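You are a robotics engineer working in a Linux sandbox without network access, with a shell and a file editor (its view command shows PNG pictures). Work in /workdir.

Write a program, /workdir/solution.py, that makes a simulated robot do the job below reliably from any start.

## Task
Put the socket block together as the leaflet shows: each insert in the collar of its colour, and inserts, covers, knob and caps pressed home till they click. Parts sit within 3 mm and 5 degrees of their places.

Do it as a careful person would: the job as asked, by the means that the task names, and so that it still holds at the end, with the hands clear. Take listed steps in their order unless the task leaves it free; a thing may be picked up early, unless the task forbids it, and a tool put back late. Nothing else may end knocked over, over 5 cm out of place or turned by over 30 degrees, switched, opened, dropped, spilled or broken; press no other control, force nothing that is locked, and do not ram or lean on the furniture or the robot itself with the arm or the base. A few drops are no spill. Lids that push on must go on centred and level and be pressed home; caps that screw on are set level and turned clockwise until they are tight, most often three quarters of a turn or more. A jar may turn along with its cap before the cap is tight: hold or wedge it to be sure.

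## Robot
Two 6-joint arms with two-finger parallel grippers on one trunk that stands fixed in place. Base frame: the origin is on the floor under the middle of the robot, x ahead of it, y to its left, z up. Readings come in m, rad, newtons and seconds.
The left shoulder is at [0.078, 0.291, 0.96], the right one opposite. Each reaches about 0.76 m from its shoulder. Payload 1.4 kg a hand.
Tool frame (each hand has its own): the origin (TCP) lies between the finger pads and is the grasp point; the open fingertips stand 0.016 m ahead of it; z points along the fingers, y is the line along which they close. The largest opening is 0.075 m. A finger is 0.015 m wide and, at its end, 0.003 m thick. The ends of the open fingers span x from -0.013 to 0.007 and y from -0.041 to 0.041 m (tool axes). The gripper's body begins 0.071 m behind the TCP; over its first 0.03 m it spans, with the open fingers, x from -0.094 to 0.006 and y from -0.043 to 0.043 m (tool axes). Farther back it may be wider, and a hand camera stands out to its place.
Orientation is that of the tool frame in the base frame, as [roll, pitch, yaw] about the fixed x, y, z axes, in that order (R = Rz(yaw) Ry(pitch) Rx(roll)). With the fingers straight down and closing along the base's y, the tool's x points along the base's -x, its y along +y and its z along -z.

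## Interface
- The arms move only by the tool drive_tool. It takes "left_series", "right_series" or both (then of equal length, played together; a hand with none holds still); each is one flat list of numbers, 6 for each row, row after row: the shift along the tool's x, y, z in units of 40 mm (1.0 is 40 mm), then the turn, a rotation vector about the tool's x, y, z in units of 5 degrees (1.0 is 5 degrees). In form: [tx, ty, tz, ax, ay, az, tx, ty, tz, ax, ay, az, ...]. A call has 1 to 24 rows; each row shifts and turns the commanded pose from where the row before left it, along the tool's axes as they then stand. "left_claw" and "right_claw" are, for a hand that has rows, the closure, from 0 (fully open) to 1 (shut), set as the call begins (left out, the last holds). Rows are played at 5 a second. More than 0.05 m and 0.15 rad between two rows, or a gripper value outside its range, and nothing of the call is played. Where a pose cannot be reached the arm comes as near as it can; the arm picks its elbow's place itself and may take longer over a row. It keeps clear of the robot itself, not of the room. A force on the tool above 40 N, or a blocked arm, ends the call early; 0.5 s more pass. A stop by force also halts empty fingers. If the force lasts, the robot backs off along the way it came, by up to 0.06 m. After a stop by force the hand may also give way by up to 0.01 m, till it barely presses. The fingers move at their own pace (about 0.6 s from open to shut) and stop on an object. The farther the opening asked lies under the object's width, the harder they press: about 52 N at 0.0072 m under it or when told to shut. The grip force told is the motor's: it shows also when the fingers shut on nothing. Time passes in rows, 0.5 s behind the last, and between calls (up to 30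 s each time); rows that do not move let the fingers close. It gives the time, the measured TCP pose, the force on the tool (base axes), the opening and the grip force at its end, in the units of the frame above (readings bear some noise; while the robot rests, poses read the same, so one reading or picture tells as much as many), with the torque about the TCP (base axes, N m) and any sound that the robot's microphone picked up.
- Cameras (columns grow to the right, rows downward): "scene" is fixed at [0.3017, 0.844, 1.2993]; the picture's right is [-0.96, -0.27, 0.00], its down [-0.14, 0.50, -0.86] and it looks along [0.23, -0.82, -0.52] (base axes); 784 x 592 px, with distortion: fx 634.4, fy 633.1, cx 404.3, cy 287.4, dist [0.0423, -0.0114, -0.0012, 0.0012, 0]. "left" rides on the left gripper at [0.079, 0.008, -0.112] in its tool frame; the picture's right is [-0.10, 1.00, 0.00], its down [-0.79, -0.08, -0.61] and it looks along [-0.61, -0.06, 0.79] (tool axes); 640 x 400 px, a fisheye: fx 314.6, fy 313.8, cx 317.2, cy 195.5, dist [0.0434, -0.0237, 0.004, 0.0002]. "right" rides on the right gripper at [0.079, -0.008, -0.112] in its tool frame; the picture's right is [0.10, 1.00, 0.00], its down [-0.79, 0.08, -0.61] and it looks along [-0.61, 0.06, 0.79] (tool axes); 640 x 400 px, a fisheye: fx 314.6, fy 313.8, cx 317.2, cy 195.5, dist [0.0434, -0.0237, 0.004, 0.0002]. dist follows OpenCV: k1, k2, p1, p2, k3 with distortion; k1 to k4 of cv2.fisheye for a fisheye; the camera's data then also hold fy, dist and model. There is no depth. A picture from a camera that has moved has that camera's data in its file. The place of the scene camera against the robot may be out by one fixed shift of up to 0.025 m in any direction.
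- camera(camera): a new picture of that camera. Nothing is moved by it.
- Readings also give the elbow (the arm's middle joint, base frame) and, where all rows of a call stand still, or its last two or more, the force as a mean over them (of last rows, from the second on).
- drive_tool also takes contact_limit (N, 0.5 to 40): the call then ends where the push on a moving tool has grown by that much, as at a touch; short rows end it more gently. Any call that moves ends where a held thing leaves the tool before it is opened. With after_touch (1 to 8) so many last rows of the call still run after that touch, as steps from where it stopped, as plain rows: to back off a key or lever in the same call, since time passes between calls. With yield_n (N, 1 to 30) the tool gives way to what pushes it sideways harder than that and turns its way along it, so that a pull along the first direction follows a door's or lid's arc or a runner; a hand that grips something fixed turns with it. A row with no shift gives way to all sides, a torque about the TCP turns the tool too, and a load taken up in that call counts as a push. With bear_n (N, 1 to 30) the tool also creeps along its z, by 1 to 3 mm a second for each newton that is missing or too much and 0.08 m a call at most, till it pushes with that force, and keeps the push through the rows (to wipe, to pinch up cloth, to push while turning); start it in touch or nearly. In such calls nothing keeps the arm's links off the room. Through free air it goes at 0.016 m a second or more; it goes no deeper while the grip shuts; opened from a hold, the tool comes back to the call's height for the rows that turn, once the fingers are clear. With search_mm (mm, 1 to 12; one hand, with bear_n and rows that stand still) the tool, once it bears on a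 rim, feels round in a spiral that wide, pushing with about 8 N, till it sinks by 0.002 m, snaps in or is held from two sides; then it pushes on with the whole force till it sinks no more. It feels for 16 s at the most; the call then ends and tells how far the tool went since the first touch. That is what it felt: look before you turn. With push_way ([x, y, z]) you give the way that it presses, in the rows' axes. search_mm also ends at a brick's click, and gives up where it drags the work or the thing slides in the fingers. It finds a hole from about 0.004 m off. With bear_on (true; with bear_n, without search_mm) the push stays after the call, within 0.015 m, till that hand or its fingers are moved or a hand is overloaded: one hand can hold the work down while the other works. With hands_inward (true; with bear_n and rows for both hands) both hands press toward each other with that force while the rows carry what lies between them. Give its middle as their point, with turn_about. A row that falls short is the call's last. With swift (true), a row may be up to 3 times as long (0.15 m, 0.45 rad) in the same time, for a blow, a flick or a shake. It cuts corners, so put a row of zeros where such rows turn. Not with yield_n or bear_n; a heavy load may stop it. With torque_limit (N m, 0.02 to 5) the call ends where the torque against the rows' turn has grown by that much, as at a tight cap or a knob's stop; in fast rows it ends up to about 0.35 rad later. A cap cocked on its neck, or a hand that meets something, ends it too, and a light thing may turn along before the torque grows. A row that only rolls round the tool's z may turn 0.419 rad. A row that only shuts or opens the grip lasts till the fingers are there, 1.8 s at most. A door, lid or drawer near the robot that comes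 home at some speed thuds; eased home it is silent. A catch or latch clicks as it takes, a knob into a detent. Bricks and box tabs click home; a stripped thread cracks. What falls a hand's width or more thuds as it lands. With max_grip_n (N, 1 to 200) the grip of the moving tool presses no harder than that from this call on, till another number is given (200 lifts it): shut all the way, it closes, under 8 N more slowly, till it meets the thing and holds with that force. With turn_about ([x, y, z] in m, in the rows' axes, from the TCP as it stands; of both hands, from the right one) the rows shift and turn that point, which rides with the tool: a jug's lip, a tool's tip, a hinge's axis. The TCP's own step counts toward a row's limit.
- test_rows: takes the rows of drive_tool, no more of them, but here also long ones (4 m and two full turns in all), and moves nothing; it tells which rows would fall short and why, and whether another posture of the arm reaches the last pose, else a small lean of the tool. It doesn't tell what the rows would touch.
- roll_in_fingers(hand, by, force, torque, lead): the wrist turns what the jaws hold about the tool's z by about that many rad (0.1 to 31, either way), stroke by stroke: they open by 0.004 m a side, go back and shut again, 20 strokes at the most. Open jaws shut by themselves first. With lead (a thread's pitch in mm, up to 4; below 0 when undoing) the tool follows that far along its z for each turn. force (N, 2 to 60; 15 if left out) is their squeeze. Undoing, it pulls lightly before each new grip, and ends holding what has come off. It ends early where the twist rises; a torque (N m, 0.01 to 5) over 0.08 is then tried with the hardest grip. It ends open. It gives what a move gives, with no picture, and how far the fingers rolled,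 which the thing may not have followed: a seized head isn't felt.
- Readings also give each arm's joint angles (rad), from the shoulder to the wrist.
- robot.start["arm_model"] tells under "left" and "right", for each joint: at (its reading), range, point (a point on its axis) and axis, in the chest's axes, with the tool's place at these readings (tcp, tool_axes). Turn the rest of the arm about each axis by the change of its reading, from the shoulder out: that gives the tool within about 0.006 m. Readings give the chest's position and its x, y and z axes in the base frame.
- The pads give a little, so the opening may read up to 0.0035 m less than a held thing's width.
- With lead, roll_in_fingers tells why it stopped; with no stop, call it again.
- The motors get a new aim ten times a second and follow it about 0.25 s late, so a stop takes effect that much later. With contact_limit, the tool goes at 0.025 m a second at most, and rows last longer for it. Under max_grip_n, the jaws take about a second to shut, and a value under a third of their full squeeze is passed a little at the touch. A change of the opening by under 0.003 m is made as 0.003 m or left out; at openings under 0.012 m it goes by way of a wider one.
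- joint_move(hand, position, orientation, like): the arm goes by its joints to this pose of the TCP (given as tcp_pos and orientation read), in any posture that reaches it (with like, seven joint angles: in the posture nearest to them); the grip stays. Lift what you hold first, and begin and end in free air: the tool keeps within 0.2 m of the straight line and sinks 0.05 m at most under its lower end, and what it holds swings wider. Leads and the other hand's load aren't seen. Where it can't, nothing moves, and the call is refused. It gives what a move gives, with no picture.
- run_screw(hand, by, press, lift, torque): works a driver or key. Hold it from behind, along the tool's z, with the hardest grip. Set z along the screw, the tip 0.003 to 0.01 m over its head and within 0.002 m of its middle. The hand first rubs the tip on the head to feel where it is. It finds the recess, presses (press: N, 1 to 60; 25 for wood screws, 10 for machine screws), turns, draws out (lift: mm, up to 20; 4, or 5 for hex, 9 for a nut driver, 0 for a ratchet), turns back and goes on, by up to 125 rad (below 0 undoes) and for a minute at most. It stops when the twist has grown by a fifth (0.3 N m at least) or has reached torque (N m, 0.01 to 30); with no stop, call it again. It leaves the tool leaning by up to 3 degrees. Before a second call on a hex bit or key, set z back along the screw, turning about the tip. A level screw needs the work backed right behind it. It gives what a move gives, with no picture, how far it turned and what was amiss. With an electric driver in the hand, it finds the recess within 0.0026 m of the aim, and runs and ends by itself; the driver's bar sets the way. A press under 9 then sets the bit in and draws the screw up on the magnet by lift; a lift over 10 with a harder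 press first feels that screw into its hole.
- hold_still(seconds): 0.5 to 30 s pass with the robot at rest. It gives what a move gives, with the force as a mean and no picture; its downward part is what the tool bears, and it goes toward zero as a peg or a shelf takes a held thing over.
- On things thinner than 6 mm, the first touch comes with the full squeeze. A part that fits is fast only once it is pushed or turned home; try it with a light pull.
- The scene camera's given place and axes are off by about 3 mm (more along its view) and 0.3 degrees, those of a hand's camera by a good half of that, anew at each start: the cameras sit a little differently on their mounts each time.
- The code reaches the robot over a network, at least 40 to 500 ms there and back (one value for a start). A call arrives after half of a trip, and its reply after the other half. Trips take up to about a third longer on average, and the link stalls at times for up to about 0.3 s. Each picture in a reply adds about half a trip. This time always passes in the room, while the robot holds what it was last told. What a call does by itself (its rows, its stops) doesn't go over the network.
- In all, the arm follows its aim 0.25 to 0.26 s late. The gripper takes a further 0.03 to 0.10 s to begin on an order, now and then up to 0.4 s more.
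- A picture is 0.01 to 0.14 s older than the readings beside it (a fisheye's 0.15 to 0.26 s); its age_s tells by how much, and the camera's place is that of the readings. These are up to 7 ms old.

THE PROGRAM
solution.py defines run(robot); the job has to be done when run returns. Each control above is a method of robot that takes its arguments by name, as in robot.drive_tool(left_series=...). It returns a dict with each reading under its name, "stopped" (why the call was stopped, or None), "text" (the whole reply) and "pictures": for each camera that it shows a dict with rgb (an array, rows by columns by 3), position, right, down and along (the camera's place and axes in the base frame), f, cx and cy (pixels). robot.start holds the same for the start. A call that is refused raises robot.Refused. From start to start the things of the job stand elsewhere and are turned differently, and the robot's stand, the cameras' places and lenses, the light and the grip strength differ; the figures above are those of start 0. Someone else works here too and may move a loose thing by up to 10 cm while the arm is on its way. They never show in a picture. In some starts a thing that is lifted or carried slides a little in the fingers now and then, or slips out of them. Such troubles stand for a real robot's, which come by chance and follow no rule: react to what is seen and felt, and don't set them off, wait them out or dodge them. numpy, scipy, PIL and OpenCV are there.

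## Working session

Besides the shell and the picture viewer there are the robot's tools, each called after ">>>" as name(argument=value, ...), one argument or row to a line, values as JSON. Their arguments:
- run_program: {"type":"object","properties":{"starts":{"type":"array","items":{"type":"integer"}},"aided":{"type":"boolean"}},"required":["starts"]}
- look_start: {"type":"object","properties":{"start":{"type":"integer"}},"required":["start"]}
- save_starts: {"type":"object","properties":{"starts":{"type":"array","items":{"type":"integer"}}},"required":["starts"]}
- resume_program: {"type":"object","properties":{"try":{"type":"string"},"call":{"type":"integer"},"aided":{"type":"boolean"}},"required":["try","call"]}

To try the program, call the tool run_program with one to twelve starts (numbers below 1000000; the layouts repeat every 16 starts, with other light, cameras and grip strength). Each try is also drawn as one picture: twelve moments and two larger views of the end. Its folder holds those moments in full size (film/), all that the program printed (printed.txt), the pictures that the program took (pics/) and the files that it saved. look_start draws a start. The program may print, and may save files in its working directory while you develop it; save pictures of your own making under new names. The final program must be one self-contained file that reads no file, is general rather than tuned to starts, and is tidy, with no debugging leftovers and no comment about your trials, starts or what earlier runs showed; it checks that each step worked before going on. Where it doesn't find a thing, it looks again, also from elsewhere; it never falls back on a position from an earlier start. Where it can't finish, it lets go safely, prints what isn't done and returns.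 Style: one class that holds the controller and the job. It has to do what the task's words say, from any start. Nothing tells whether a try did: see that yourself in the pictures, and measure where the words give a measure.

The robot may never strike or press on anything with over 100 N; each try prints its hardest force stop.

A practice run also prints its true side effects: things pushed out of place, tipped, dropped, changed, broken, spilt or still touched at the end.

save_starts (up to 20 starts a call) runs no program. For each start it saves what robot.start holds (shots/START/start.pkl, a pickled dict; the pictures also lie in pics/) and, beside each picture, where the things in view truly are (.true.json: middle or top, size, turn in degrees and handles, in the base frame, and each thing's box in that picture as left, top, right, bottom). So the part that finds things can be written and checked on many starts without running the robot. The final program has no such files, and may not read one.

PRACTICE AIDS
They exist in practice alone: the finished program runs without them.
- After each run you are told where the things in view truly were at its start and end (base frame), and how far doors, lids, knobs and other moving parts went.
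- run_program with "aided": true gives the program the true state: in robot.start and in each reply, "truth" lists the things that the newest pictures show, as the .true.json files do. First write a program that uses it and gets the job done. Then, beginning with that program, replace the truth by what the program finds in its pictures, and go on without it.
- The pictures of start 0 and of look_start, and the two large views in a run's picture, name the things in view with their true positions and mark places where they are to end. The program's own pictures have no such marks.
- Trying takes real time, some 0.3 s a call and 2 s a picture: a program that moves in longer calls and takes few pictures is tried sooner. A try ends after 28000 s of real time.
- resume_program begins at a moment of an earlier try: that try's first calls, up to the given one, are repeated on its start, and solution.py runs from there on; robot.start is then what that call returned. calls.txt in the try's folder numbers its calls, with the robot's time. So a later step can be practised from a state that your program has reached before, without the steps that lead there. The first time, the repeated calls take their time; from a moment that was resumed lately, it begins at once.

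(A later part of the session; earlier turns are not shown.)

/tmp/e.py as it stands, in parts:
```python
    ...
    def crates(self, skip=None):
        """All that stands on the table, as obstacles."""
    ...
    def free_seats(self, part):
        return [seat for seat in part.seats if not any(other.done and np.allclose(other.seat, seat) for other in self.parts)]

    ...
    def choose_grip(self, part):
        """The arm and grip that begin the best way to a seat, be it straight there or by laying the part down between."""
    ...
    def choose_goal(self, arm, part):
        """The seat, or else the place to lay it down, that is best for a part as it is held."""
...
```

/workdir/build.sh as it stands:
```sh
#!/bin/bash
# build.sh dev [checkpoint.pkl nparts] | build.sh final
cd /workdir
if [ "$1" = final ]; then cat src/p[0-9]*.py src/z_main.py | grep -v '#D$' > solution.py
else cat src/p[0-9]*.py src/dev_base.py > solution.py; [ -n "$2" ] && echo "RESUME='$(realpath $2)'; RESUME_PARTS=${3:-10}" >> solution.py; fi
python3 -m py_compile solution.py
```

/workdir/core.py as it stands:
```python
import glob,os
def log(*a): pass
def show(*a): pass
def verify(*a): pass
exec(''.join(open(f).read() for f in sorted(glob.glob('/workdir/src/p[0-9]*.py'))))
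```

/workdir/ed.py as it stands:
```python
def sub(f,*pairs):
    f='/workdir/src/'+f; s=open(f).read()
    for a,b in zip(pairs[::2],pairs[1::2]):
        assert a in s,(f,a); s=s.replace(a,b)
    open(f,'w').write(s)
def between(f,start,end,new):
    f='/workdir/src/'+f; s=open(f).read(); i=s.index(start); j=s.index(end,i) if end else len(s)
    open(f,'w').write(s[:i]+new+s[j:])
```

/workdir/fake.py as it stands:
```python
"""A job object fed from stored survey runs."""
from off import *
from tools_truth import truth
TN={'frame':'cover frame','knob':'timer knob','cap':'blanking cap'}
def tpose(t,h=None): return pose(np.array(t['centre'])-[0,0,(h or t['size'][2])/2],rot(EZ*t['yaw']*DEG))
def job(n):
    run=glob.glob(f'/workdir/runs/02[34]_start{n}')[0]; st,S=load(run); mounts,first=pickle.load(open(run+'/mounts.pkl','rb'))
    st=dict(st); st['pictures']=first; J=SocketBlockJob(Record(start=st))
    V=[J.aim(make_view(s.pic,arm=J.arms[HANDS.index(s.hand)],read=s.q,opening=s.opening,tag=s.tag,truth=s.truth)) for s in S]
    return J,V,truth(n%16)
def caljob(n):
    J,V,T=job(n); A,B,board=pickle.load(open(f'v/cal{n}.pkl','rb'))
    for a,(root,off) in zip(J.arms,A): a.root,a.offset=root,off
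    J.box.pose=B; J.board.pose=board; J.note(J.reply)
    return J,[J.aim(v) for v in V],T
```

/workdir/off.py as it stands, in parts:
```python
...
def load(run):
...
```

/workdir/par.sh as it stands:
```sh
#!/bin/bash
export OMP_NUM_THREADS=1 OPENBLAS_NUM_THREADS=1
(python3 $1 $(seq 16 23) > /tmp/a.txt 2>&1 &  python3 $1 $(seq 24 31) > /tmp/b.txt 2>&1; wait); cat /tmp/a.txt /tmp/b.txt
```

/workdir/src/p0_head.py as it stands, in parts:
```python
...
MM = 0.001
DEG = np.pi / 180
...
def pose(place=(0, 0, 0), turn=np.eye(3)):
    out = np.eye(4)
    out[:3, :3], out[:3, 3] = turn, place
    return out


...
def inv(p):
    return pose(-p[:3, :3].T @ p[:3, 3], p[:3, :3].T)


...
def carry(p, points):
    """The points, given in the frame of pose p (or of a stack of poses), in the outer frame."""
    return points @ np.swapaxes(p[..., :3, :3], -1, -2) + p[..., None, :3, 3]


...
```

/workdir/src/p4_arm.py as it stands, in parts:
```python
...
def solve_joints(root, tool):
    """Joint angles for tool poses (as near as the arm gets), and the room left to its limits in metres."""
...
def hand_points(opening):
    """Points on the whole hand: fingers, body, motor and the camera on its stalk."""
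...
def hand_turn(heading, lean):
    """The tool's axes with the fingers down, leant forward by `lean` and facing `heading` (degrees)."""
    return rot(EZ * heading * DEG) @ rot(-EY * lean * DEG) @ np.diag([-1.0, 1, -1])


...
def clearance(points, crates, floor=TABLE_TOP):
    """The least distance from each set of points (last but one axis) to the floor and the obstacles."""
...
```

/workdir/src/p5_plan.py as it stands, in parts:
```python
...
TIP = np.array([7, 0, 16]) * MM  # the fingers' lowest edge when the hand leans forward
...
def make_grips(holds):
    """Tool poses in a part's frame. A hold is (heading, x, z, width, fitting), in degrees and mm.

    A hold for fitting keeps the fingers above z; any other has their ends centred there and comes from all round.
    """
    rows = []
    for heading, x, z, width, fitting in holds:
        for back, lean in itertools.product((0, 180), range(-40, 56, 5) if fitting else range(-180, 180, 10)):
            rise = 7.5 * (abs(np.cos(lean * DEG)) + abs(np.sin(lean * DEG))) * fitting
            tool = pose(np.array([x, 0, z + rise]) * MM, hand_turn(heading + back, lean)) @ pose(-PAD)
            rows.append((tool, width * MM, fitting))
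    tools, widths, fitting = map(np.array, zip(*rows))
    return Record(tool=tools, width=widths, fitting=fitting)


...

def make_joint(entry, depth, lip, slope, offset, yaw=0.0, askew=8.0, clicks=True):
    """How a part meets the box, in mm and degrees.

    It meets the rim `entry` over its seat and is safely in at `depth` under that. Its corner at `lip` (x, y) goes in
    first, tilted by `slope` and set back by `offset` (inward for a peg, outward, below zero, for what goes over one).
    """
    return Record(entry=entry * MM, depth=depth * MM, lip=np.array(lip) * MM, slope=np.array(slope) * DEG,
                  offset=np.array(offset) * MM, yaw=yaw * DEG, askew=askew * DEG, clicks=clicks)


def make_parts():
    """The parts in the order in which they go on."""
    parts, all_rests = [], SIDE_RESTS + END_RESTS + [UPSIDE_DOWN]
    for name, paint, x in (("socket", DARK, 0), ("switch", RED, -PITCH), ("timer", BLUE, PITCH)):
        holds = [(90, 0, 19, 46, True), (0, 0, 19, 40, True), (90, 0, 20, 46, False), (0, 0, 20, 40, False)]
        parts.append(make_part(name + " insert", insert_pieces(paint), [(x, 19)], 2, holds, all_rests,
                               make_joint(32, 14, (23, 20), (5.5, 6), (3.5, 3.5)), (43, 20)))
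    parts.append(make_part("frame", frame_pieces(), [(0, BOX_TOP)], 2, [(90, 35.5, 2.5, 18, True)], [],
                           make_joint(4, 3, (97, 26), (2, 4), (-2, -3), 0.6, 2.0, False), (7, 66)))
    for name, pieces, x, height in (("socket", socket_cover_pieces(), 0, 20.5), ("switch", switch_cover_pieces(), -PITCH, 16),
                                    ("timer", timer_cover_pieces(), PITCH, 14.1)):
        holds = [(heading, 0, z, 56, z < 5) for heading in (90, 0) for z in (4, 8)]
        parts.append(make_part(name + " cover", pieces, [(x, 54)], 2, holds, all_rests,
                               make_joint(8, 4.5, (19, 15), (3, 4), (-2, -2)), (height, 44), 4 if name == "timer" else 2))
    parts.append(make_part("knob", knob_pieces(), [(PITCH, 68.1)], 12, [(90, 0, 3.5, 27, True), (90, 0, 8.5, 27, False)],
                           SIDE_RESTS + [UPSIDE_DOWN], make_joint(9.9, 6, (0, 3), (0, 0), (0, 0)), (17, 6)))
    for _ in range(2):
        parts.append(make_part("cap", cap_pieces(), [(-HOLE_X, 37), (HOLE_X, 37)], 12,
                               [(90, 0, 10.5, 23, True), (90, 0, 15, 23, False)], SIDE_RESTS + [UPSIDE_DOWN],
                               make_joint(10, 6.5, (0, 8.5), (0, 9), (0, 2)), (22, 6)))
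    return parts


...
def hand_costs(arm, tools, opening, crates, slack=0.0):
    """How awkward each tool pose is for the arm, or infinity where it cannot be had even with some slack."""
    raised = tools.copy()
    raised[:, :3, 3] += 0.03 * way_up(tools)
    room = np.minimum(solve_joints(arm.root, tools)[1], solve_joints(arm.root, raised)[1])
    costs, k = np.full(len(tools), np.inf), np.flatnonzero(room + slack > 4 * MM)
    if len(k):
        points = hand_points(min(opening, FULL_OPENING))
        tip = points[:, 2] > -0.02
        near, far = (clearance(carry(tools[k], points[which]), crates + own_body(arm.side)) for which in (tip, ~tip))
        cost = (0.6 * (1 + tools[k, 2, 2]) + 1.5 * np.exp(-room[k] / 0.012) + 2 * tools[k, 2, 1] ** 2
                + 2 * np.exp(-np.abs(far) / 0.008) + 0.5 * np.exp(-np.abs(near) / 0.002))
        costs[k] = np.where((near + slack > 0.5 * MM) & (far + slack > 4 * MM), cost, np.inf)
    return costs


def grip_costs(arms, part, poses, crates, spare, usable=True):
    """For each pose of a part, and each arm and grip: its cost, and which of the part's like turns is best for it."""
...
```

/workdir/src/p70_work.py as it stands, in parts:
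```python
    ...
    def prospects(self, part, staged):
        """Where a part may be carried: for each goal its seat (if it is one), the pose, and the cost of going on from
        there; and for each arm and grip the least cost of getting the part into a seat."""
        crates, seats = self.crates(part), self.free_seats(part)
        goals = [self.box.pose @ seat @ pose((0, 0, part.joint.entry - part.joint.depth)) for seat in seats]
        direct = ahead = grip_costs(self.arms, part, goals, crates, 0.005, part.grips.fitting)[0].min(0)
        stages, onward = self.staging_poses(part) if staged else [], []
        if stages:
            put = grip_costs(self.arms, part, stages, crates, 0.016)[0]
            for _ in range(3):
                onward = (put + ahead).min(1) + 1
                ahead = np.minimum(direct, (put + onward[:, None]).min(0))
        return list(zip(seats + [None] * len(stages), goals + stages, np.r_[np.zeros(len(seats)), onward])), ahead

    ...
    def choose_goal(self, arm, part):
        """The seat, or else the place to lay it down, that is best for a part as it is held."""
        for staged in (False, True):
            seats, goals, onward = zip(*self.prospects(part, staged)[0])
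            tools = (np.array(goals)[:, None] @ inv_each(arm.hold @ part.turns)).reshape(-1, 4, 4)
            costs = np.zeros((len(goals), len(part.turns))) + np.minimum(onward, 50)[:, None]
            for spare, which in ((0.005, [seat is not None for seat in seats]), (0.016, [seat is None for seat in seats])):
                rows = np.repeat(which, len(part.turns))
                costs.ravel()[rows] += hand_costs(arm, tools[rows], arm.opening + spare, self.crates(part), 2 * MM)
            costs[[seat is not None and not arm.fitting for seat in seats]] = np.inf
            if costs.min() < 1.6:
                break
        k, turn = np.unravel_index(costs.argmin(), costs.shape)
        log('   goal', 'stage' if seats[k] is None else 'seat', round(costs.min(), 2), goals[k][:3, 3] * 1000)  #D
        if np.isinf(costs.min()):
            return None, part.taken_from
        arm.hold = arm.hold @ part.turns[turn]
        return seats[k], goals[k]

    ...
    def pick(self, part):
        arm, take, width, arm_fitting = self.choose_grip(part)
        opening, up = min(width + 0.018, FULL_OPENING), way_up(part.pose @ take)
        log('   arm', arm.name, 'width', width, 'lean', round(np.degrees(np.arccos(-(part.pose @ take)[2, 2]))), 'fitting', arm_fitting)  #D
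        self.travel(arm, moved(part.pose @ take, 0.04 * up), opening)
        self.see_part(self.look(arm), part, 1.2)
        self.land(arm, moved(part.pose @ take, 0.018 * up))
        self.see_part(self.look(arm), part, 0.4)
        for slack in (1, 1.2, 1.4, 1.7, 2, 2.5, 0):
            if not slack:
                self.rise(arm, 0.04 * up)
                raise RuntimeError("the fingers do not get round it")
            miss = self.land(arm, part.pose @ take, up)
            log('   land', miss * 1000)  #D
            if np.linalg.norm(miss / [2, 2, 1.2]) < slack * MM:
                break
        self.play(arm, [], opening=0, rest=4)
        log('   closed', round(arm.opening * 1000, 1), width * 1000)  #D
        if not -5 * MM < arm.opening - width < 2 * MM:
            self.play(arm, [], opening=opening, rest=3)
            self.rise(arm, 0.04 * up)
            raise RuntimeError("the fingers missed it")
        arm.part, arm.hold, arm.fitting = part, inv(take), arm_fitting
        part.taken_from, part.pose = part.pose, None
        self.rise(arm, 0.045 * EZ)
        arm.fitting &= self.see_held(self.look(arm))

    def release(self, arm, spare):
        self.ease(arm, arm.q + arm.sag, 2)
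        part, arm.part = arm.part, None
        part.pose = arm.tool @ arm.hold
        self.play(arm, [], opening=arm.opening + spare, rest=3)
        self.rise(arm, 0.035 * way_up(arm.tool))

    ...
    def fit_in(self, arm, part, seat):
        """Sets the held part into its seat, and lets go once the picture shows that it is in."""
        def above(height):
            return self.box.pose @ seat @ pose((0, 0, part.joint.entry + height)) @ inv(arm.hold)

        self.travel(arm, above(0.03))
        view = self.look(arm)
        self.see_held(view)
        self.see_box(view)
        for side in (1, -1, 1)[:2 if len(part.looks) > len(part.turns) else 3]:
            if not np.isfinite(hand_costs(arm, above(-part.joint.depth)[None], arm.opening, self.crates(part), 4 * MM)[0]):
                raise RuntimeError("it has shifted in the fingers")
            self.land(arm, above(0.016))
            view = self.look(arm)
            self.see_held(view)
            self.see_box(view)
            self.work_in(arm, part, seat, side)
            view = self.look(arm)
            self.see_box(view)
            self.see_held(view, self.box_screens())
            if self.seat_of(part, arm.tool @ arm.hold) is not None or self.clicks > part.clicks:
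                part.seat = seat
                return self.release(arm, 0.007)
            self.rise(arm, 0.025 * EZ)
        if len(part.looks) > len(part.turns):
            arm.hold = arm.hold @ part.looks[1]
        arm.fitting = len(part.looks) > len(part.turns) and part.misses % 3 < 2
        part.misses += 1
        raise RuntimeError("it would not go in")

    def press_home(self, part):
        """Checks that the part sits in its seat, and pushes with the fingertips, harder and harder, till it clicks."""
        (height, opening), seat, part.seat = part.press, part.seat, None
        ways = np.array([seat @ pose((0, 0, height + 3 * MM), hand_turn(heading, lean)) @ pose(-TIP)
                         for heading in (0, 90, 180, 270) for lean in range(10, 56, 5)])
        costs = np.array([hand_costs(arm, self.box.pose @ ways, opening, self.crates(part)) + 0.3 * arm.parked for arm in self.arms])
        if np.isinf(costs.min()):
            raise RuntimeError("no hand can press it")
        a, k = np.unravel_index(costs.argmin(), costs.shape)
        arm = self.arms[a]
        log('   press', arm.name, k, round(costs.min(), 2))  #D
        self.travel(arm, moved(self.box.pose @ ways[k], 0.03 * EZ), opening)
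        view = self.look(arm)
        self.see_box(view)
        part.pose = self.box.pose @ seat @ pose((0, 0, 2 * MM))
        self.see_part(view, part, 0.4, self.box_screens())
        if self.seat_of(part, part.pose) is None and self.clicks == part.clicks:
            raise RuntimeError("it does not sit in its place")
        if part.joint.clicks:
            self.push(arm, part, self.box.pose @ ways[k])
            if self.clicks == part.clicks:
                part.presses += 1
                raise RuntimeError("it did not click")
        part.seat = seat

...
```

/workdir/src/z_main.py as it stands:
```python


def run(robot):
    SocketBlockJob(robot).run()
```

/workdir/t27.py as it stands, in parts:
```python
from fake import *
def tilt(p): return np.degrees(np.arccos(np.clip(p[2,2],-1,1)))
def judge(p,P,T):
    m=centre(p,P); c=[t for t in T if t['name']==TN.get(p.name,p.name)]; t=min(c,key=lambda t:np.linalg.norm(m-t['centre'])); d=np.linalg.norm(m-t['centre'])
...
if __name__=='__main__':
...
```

```bash
cd /workdir && wc -l src/p*.py | tail -12; cat > t34.py <<'EOF'
from t27 import *
import core
def tl(p): return round(np.degrees(np.arccos(np.clip(p[2,2],-1,1))))
for n in map(int,sys.argv[1:]):
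    J,V,T=caljob(n); P=pickle.load(open(f'v/parts{n}.pkl','rb')); t0=time.time(); o=[]
    for p,q in zip(J.parts,P): p.pose=q
    if P[0] is None: J.parts[0].pose=tpose([t for t in T if t['name']=='socket insert'][0])
    for p in J.parts:
        s=f'{p.name[:2]}{p.name[-3:]}({tl(p.pose)})'
        try:
            for k in range(5):
                arm,take,w,fit_=J.choose_grip(p); a=180-tl(p.pose@take); arm.hold=inv(take); arm.fitting=fit_; arm.opening=w; p.taken_from=p.pose; p.pose=None
                seat,goal=J.choose_goal(arm,p); s+=f' {arm.name[0]}{a}>{180-tl(goal@inv(arm.hold))}'
                if seat is not None: break
                p.pose=goal
            else: s+=' LOOP'
            p.seat=seat if seat is not None else J.free_seats(p)[0]
            ways = np.array([p.seat @ pose((0, 0, p.press[0] + 3 * MM), hand_turn(h, l)) @ pose(-TIP) for h in (0, 90, 180, 270) for l in range(10, 56, 5)])
            c=np.array([hand_costs(a,J.box.pose@ways,p.press[1],J.crates(p)) for a in J.arms]); s+=f' p{10+5*(c.argmin()%10)}' if c.min()<50 else ' NOPRESS'
        except RuntimeError as e: s+=' FAIL'; p.seat=J.free_seats(p)[0]
        p.done=True; p.pose=None; o.append(s)
    print(n,' | '.join(o),round(time.time()-t0),flush=True)
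EOF
./par.sh t34.py
```

```text
   68 src/p0_head.py
  113 src/p1_shape.py
   73 src/p1b_parts.py
  184 src/p2_view.py
  160 src/p3_find.py
  158 src/p4_arm.py
  108 src/p5_plan.py
  165 src/p60_job.py
  253 src/p65_see.py
  296 src/p70_work.py
 1578 total
16 soert(0) l30>30 p35 | swert(1) l31>30 p30 | tiert(16) r15>20 l35>35 p35 | frame(0) l30>30 p30 | sover(1) l30>30 p35 | swver(0) l30>30 p30 | tiver(1) r19>20 l35>35 p35 | knnob(4) r48>50 p40 | cacap(1) l24>25 p30 | cacap(3) r46>45 p40 11
17 soert(90) r40>50 l45>45 p45 | swert(1) l36>35 p40 | tiert(1) r51>50 p55 | frame(0) l35>35 p45 | sover(2) l41>40 p45 | swver(1) l36>35 p40 | tiver(12) r42>50 p55 | knnob(3) r47>50 p55 | cacap(1) r46>45 p50 | cacap(3) l42>40 p35 3
18 soert(0) r40>40 p40 | swert(2) l42>40 p45 | tiert(1) l5>5 r35>35 p35 | frame(0) l40>40 p40 | sover(22) r56>35 p40 | swver(2) l41>40 p45 | tiver(1) r31>30 p35 | knnob(2) r33>35 p35 | cacap(5) r34>35 p30 | cacap(179) FAIL 9
19 soert(89) r19>20 r35>49 p55 | swert(0) l50>44 p55 | tiert(1) r54>49 p55 | frame(1) FAIL | sover(1) l4>5 r55>49 p55 | swver(2) l51>44 p55 | tiver(0) r50>44 p55 | knnob(3) r52>49 p55 | cacap(1) l44>41 p50 | cacap(1) r56>50 p55 8
20 soert(89) r34>55 p20 | swert(1) l4>5 p10 | tiert(26) l10>35 p25 | frame(0) l10>10 p15 | sover(0) l20>20 p20 | swver(1) l4>5 p10 | tiver(17) l21>35 p25 | knnob(3) r22>25 p30 | cacap(179) FAIL | cacap(2) r22>20 p25 4
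21 soert(1) l21>20 p20 | swert(1) l11>10 p15 | tiert(1) l35>35 p30 | frame(0) l15>15 p20 | sover(0) l20>20 p20 | swver(13) l24>35 p15 | tiver(21) l21>30 p30 | knnob(2) l23>25 p30 | cacap(0) r35>35 p35 | cacap(1) r36>35 l5>5 p10 7
22 soert(0) r35>35 p40 | swert(0) l25>25 p30 | tiert(0) r30>30 p30 | frame(0) l30>30 p35 | sover(0) l35>35 p40 | swver(2) l31>30 p30 | tiver(1) r19>20 p30 | knnob(38) r7>40 p35 | cacap(2) r29>30 p25 | cacap(3) l27>25 p20 1
23 soert(17) r56>40 p30 | swert(1) l26>25 p25 | tiert(1) r36>35 p35 | frame(0) l25>25 p30 | sover(15) l18>30 p35 | swver(1) l15>15 p25 | tiver(0) r30>30 p35 | knnob(3) r28>30 p35 | cacap(2) l25>25 p20 | cacap(1) r31>30 p25 2
24 soert(23) r41>35 p40 | swert(1) l41>40 p40 | tiert(1) r31>30 p35 | frame(0) l40>40 p40 | sover(0) r40>40 p40 | swver(1) l40>40 p40 | tiver(14) r16>30 p35 | knnob(3) r32>35 p35 | cacap(0) r35>35 p30 | cacap(1) r46>45 p35 1
25 soert(2) l32>31 p30 | swert(1) l26>26 p30 | tiert(1) l40>41 p40 | frame(1) l25>26 p30 | sover(1) l31>31 p35 | swver(3) l26>26 p30 | tiver(1) r51>51 p40 | knnob(2) l34>35 p40 | cacap(2) r45>45 p45 | cacap(3) r42>40 l30>30 p25 4
26 soert(1) l51>50 p45 | swert(0) l30>30 p35 | tiert(2) r42>40 p45 | frame(0) l35>35 p40 | sover(0) l40>40 p45 | swver(2) l41>40 p35 | tiver(1) r41>40 p45 | knnob(2) r38>40 p45 | cacap(2) r43>45 p40 | cacap(2) l13>15 p25 1
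27 soert(0) r45>38 p50 | swert(0) r55>48 p55 | tiert(0) r40>33 p45 | frame(0) FAIL | sover(1) r44>38 p55 | swver(20) l21>50 r35>48 p55 | tiver(1) r45>38 p45 | knnob(2) r43>38 p50 | cacap(5) r48>39 p45 | cacap(6) r6>0 l45>39 p55 8
28 soert(0) r20>20 p25 | swert(1) l16>15 p20 | tiert(0) r10>10 p15 | frame(0) l20>20 p20 | sover(16) l25>50 r35>55 p25 | swver(1) l24>25 p20 | tiver(17) r6>15 p15 | knnob(2) r3>5 p15 | cacap(3) r11>10 p10 | cacap(1) l34>35 p15 11
29 soert(1) r35>35 p40 | swert(2) l31>30 p35 | tiert(28) r7>35 p30 | frame(1) l35>35 p35 | sover(1) r31>30 p40 | swver(1) l40>40 p35 | tiver(1) r41>40 p30 | knnob(3) r22>25 p30 | cacap(1) r29>30 p25 | cacap(89) r3>0 l50>40 p25 6
30 soert(1) r34>35 l25>25 p30 | swert(1) l26>25 p25 | tiert(1) l30>30 p35 | frame(0) l25>25 p30 | sover(0) l25>25 p30 | swver(0) l25>25 p25 | tiver(0) l30>30 p35 | knnob(2) l29>30 p35 | cacap(3) r37>35 p35 | cacap(5) l33>35 p25 4
31 soert(0) r55>55 p35 | swert(1) l30>30 p30 | tiert(1) l41>40 p45 | frame(1) l30>30 p35 | sover(1) l36>35 p35 | swver(19) l26>25 p30 | tiver(1) l40>40 p45 | knnob(178) FAIL | cacap(176) FAIL | cacap(3) r39>40 p40 5
```

```bash
cd /workdir && cat > /tmp/e.py <<'EOF'
from ed import *
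sub('p5_plan.py','[(heading, 0, z, 56, z < 5) for heading in (90, 0) for z in (4, 8)]','[(heading, 0, z, 56, fitting) for heading in (90, 0) for z, fitting in ((4, True), (4, False), (11, False))]',
'[(90, 0, 3.5, 27, True), (90, 0, 8.5, 27, False)],','\n                           [(90, 0, 3.5, 27, True), (90, 0, 4.5, 27, False), (90, 0, 12, 27, False)],',
'(90, 0, 15, 23, False)]','(90, 0, 9.5, 23, False), (90, 0, 15, 23, False)]')
EOF
PYTHONPATH=. python3 /tmp/e.py; cat > t35.py <<'EOF'
from t27 import *
for n in (19,27):
    J,V,T=caljob(n); P=pickle.load(open(f'v/parts{n}.pkl','rb'))
    for p,q in zip(J.parts,P): p.pose=q
    for p in J.parts[:3]: p.done=True; p.pose=None; p.seat=p.seats[0]
    p=J.parts[3]; cr=J.crates(p); print(n,J.box.pose[:3,3],p.pose[:3,3])
    take=grip_costs(J.arms,p,[p.pose],cr,.016)[0].reshape(2,2,-1); goal=J.box.pose@p.seats[0]@pose((0,0,.001))
    put=grip_costs(J.arms,p,[goal],cr,.005)[0].reshape(2,2,-1)
    print(take[...,-8:].reshape(4,-1)); print(put[...,-8:].reshape(4,-1))
    for arm in J.arms:
      for tn in p.turns:
        tools=goal@tn@p.grips.tool; pts=hand_points(.023); tip=pts[:,2]>-.02
        k=np.flatnonzero((tools[:,0,2]>.5)); print(arm.name,'room',solve_joints(arm.root,tools[k])[1][-6:]*1000,'near',clearance(carry(tools[k],pts[tip]),cr)[-6:]*1000,'far',clearance(carry(tools[k],pts[~tip]),cr)[-6:]*1000)
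EOF
python3 t35.py
```

```text
19 [ 0.64 -0.03  0.75] [0.49 0.24 0.76]
[[0.06 0.08 0.11 0.14 0.18 0.23 0.29 0.57]
 [0.06 0.09 0.11 0.15 0.19 0.24 0.29 0.59]
 [ inf  inf  inf  inf  inf  inf  inf  inf]
 [ inf  inf  inf  inf  inf  inf  inf  inf]]
[[inf inf inf inf inf inf inf inf]
 [inf inf inf inf inf inf inf inf]
 [inf inf inf inf inf inf inf inf]
 [inf inf inf inf inf inf inf inf]]
left room [-93.4  -78.49 -63.89 -49.69 -44.79] near [ 0.76 -0.   -0.   -0.    0.81] far [23.39 22.4  21.46 20.61 23.22]
left room [-48.86 -40.63 -24.54  -8.81   6.43] near [ 0.81  0.76  0.    0.   -0.  ] far [23.22 23.39 22.4  21.46 20.61]
right room [ -20.84   -0.17   19.73   38.6  -136.13] near [ 0.76 -0.   -0.   -0.    0.81] far [23.39 22.4  21.46 20.61 23.22]
right room [-119.24  -38.26  -18.1     1.33   19.78] near [ 0.81  0.76  0.    0.   -0.  ] far [23.22 23.39 22.4  21.46 20.61]
27 [ 0.6  -0.08  0.75] [0.48 0.23 0.76]
[[0.06 0.08 0.11 0.15 0.19 0.24 0.31 0.59]
 [0.07 0.09 0.12 0.16 0.2  0.25 0.31 0.58]
 [ inf  inf  inf  inf  inf  inf  inf  inf]
 [ inf  inf  inf  inf  inf  inf  inf 2.01]]
[[ inf  inf  inf  inf  inf  inf  inf  inf]
 [ inf  inf  inf  inf  inf  inf  inf  inf]
 [ inf  inf  inf  inf 0.91  inf  inf  inf]
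 [ inf  inf  inf  inf  inf  inf  inf  inf]]
left room [-93.78 -77.5  -61.62 -46.26 -52.24] near [ 0.76  0.   -0.    0.    0.81] far [23.39 22.4  21.46 20.61 23.22]
left room [-65.38 -46.46 -29.07 -12.12   4.21] near [ 0.81  0.76  0.    0.   -0.  ] far [23.22 23.39 22.4  21.46 20.61]
right room [  23.19   43.54   63.23   82.01 -118.11] near [ 0.76  0.   -0.    0.    0.81] far [23.39 22.4  21.46 20.61 23.22]
right room [-100.14   -3.28   16.26   35.18   53.26] near [ 0.81  0.76  0.    0.   -0.  ] far [23.22 23.39 22.4  21.46 20.61]
```

```bash
cd /workdir && cat > /tmp/e.py <<'EOF'
from ed import *
sub('p5_plan.py','range(-40, 56, 5)','range(-40, 61, 5)','room + slack > 4 * MM)','room + slack > MM)',
'yaw=0.0, askew=8.0, clicks=True):','yaw=0.0, askew=8.0, spare=6.0, clicks=True):','askew=askew * DEG, clicks','askew=askew * DEG, spare=spare * MM, clicks','0.6, 2.0, False)','0.6, 2.0, 3.0, False)',
'10.5, 23, True), (90, 0, 9.5, 23, False), (90, 0, 15, 23, False)','10.5, 23.5, True), (90, 0, 9.5, 23.5, False), (90, 0, 15, 23.5, False)')
sub('p70_work.py','crates, 0.005, part.grips.fitting','crates, part.joint.spare, part.grips.fitting','((0.005, [seat','((part.joint.spare, [seat',
'arm.opening + spare, self.crates','arm.width + spare, self.crates','arm.part, arm.hold, arm.fitting = part, inv(take), arm_fitting','arm.part, arm.hold, arm.width, arm.fitting = part, inv(take), width, fitting',
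'width, arm_fitting =','width, fitting =',"'fitting', arm_fitting","'fitting', fitting",'opening=arm.opening + spare, rest=3','opening=arm.width + spare, rest=3','self.release(arm, 0.007)','self.release(arm, part.joint.spare + 0.5 * MM)',
'-5 * MM < arm.opening - width','-5.5 * MM < arm.opening - width','for lean in range(10, 56, 5)])','for lean in range(10, 61, 5)])')
sub('../t34.py','arm.opening=w','arm.opening=arm.width=w','range(10, 56, 5)','range(10, 61, 5)','%10)','%11)')
EOF
PYTHONPATH=. python3 /tmp/e.py; ./par.sh t34.py | grep "^18\|^19\|^20\|^27\|^31\|FAIL\|LOOP\|NOPR"
```

```text
18 soert(0) r40>40 p40 | swert(2) l42>40 p45 | tiert(1) l5>5 r35>35 p35 | frame(0) l45>45 p40 | sover(22) r56>35 p40 | swver(2) l41>40 p45 | tiver(1) r31>30 p35 | knnob(2) r33>35 p35 | cacap(5) r34>35 p30 | cacap(179) r39>50 l35>55 p35 15
19 soert(89) r19>20 r30>54 p60 | swert(0) l50>44 p60 | tiert(1) r54>49 p60 | frame(1) l56>49 p60 | sover(1) l4>5 r55>49 p60 | swver(2) l51>44 p60 | tiver(0) r50>44 p55 | knnob(3) r52>49 p60 | cacap(1) l44>41 p50 | cacap(1) r56>50 p55 15
20 soert(89) r34>55 p20 | swert(1) l4>5 p10 | tiert(26) l10>35 p25 | frame(0) l10>10 p15 | sover(0) l20>20 p20 | swver(1) l4>5 p10 | tiver(17) l21>35 p25 | knnob(3) r22>25 p30 | cacap(179) r30>30 r50>40 r30>60 p25 | cacap(2) l6>5 p10 25
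27 soert(0) r45>38 p50 | swert(0) r55>48 p60 | tiert(0) r40>33 p45 | frame(0) r55>48 p50 | sover(1) r44>38 p55 | swver(20) l21>50 r35>48 p60 | tiver(1) r45>38 p45 | knnob(2) r43>38 p50 | cacap(5) r48>39 p45 | cacap(6) r6>0 l45>39 p55 14
31 soert(0) r55>55 p35 | swert(1) l30>30 p30 | tiert(1) l41>40 p45 | frame(1) l30>30 p35 | sover(1) l36>35 p35 | swver(19) l26>25 p30 | tiver(1) l40>40 p45 | knnob(178) l49>40 l35>55 p45 | cacap(176) r44>40 r50>40 r35>55 p40 | cacap(3) l27>30 p30 26
```

```bash
cd /workdir && ./build.sh dev
```

```text
(no output)
```

>>> run_program(
  starts=[14,6,8,7],
  aided=true,
)

```text
start 14: the program ran to its end; ended at 1408 s after 672 calls; force stops 0; side effects: none; picture: runs/025_start14/film.png
truly, at the start (base frame, m): wall box middle [0.566, 0.128, 0.777], turned -97.0 degrees; cover frame middle [0.532, 0.357, 0.765], turned -7.0 degrees; switch insert middle [0.49, 0.239, 0.773], turned -97.0 degrees; socket insert middle [0.598, -0.08, 0.773], turned 40.0 degrees; timer insert middle [0.369, 0.07, 0.773], turned -151.0 degrees; switch cover middle [0.357, 0.173, 0.76], turned -177.0 degrees; socket cover middle [0.378, 0.271, 0.762], turned -89.0 degrees; timer cover middle [0.446, -0.003, 0.764], turned -30.0 degrees; timer knob middle [0.393, -0.072, 0.76], turned 45.0 degrees; blanking cap middle [0.46, -0.111, 0.751], turned -67.0 degrees; blanking cap middle [0.45, 0.127, 0.763], turned 152.0 degrees; brown parts board middle [0.494, 0.153, 0.751], turned -97.0 degrees; tart middle [0.566, 0.483, 0.754], turned 147.0 degrees
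truly, at the end (base frame, m): wall box middle [0.565, 0.128, 0.777], turned -97.0 degrees; cover frame middle [0.565, 0.128, 0.802], turned -97.0 degrees; switch cover middle [0.575, 0.199, 0.814], turned -97.0 degrees; socket cover middle [0.565, 0.128, 0.817], turned -97.0 degrees; timer cover middle [0.557, 0.058, 0.818], turned 83.0 degrees; timer knob middle [0.557, 0.058, 0.829], turned -167.0 degrees; blanking cap middle [0.582, 0.256, 0.8], turned -47.0 degrees; blanking cap middle [0.549, 0.001, 0.801], turned 147.0 degrees; tart middle [0.566, 0.483, 0.754], turned 147.0 degrees; tart middle [0.566, 0.566, 0.754], turned 90.0 degrees; brown parts board middle [0.494, 0.153, 0.751], turned -97.0 degrees; tart middle [0.65, 0.482, 0.754], turned -99.0 degrees; baking tray middle [0.65, 0.524, 0.744], turned 90.0 degrees; tart middle [0.65, 0.565, 0.754], turned -156.0 degrees
truly, parts that move: pizza box left front ear turns from 90 (shut) to 0 (open) degrees: -0 at the start, -0 to -0 on the way, -0 at the end

start 6: the program ran to its end; ended at 722 s after 372 calls; force stops 0; side effects: none; picture: runs/025_start6/film.png
truly, at the start (base frame, m): wall box middle [0.538, 0.011, 0.777], turned -85.0 degrees; cover frame middle [0.456, 0.227, 0.765], turned 5.0 degrees; switch insert middle [0.425, 0.119, 0.773], turned -79.0 degrees; socket insert middle [0.41, -0.215, 0.773], turned -111.0 degrees; timer insert middle [0.54, -0.323, 0.761], turned -170.0 degrees; switch cover middle [0.351, 0.022, 0.76], turned -85.0 degrees; socket cover middle [0.325, 0.121, 0.762], turned 7.0 degrees; timer cover middle [0.345, -0.076, 0.764], turned -18.0 degrees; timer knob middle [0.336, -0.248, 0.755], turned -74.0 degrees; blanking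 cap middle [0.453, -0.009, 0.763], turned 76.0 degrees; blanking cap middle [0.412, -0.345, 0.751], turned -76.0 degrees; brown parts board middle [0.463, 0.019, 0.751], turned -85.0 degrees
truly, at the end (base frame, m): wall box middle [0.538, 0.011, 0.777], turned -85.0 degrees; cover frame middle [0.538, 0.011, 0.802], turned 95.0 degrees; switch cover middle [0.532, 0.082, 0.814], turned -85.0 degrees; socket cover middle [0.538, 0.01, 0.817], turned 95.0 degrees; timer cover middle [0.544, -0.06, 0.818], turned -85.0 degrees; timer knob middle [0.544, -0.06, 0.829], turned 176.0 degrees; blanking cap middle [0.527, 0.139, 0.801], turned 22.0 degrees; blanking cap middle [0.55, -0.118, 0.8], turned -41.0 degrees; tart middle [0.566, 0.466, 0.754], turned 90.0 degrees; tart middle [0.566, 0.383, 0.754], turned 147.0 degrees; pizza box left front ear middle [0.531, 0.614, 0.741], turned to -0.0 degrees (shut 90.0, open 0.0); tart middle [0.65, 0.465, 0.754], turned -156.0 degrees; tart middle [0.65, 0.382, 0.754], turned -99.0 degrees; baking tray middle [0.65, 0.424, 0.744], turned 90.0 degrees
truly, parts that move: pizza box left front ear turns from 90 (shut) to 0 (open) degrees: -0 at the start, -0 to -0 on the way, -0 at the end

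start 8: the program ran to its end; ended at 1004 s after 603 calls; force stops 0; side effects: none; picture: runs/025_start8/film.png
truly, at the start (base frame, m): wall box middle [0.572, -0.034, 0.777], turned -86.0 degrees; cover frame middle [0.496, 0.184, 0.765], turned 4.0 degrees; switch insert middle [0.462, 0.096, 0.773], turned -63.0 degrees; socket insert middle [0.582, -0.286, 0.768], turned 94.0 degrees; timer insert middle [0.426, -0.165, 0.773], turned -54.0 degrees; switch cover middle [0.445, -0.035, 0.76], turned 16.0 degrees; socket cover middle [0.394, 0.06, 0.762], turned -86.0 degrees; timer cover middle [0.421, -0.315, 0.758], turned -159.0 degrees; timer knob middle [0.368, -0.041, 0.76], turned 139.0 degrees; blanking cap middle [0.632, -0.229, 0.763], turned 89.0 degrees; blanking cap middle [0.522, -0.324, 0.751], turned 39.0 degrees; brown parts board middle [0.497, -0.024, 0.751], turned -86.0 degrees
truly, at the end (base frame, m): wall box middle [0.572, -0.034, 0.777], turned -86.0 degrees; cover frame middle [0.571, -0.034, 0.802], turned 94.0 degrees; switch cover middle [0.568, 0.037, 0.814], turned 93.0 degrees; socket cover middle [0.572, -0.035, 0.817], turned -86.0 degrees; timer cover middle [0.576, -0.105, 0.818], turned -86.0 degrees; timer knob middle [0.576, -0.105, 0.829], turned -2.0 degrees; blanking cap middle [0.564, 0.094, 0.8], turned 86.0 degrees; blanking cap middle [0.58, -0.163, 0.8], turned 68.0 degrees; tart middle [0.616, 0.466, 0.754], turned 90.0 degrees; tart middle [0.616, 0.383, 0.754], turned 147.0 degrees; pizza box left front ear middle [0.581, 0.614, 0.741], turned to -0.0 degrees (shut 90.0, open 0.0)
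truly, parts that move: pizza box left front ear turns from 90 (shut) to 0 (open) degrees: -0 at the start, -0 to -0 on the way, -0 at the end

start 7: the program ran to its end; ended at 1228 s after 631 calls; force stops 0; side effects: none; picture: runs/025_start7/film.png
truly, at the start (base frame, m): wall box middle [0.525, 0.043, 0.777], turned -94.0 degrees; cover frame middle [0.48, 0.27, 0.765], turned -4.0 degrees; switch insert middle [0.444, 0.15, 0.773], turned -94.0 degrees; socket insert middle [0.456, -0.216, 0.767], turned 55.0 degrees; timer insert middle [0.341, -0.127, 0.773], turned 92.0 degrees; switch cover middle [0.354, 0.072, 0.76], turned -94.0 degrees; socket cover middle [0.312, 0.215, 0.76], turned -31.0 degrees; timer cover middle [0.33, -0.031, 0.764], turned -165.0 degrees; timer knob middle [0.328, -0.197, 0.748], turned -120.0 degrees; blanking cap middle [0.437, -0.032, 0.763], turned -4.0 degrees; blanking cap middle [0.396, -0.081, 0.763], turned 22.0 degrees; brown parts board middle [0.452, 0.064, 0.751], turned -94.0 degrees
truly, at the end (base frame, m): wall box middle [0.525, 0.043, 0.777], turned -95.0 degrees; cover frame middle [0.524, 0.044, 0.802], turned -95.0 degrees; switch cover middle [0.53, 0.114, 0.814], turned 85.0 degrees; socket cover middle [0.525, 0.043, 0.817], turned 85.0 degrees; timer cover middle [0.519, -0.028, 0.818], turned 85.0 degrees; timer knob middle [0.519, -0.028, 0.829], turned -171.0 degrees; blanking cap middle [0.515, -0.085, 0.8], turned 51.0 degrees; blanking cap middle [0.535, 0.172, 0.8], turned 140.0 degrees; tart middle [0.516, 0.483, 0.754], turned 147.0 degrees; baking tray middle [0.6, 0.524, 0.744], turned 90.0 degrees
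truly, parts that move: pizza box left front ear turns from 90 (shut) to 0 (open) degrees: -0 at the start, -0 to -0 on the way, -0 at the end
```

```bash
cd /workdir; cat > sm.sh <<'EOF'
#!/bin/bash
# summary of runs: sm.sh 025
for d in /workdir/runs/$1*; do echo "== $(basename $d): $(grep -h 'PART\|TROUBLE\|END\|goal stage\|stopped\|thud\|refind\|out of reach' $d/dev.log | sed 's/^PART \(..\)[a-z]* *\(.\?\)[a-z]* /\1\2@/; s/ *goal stage.*/stage/; s/TROUBLE /!/; s/^ *call //' | cut -c1-70 | tr '\n' ' ') $(cat $d/printed.txt 2>/dev/null)"; done
EOF
chmod +x sm.sh; ./sm.sh 025; grep "cp " runs/025_start14/dev.log | tail -1
```

```text
== 025_start14: soi@28 stage swi@81 tii@116 fr@151 !it would not go in 195 stage soc@240 swc@286 tic@323 !it would not go in 356 stage kn@409 !it would not go in 453 stage !it would not go in 503 stage !it would not go in 552 stage ca@593 ca@637 END [] 672 1407.5  
== 025_start6: soi@28 swi@64 tii@100 fr@136 soc@164 swc@199 tic@234 kn@270 ca@304 ca@337 END [] 372 721.7  
== 025_start7: soi@28 swi@64 tii@100 fr@136 soc@174 swc@211 tic@247 !it would not go in 280 kn@305 ca@339 !it would not go in 383 stage !it would not go in 434 stage !it would not go in 486 stage !it would not go in 537 stage ca@589 END [] 631 1227.8  
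== 025_start8: soi@28 swi@63 tii@99 fr@135 !it would not go in 178 stage soc@212 swc@248 tic@284 kn@320 !it would not go in 362 stage !it would not go in 412 stage !it would not go in 462 stage ca@525 ca@558 END [] 603 1003.8  
   cp 671 t 1403.5 cpu 194
```

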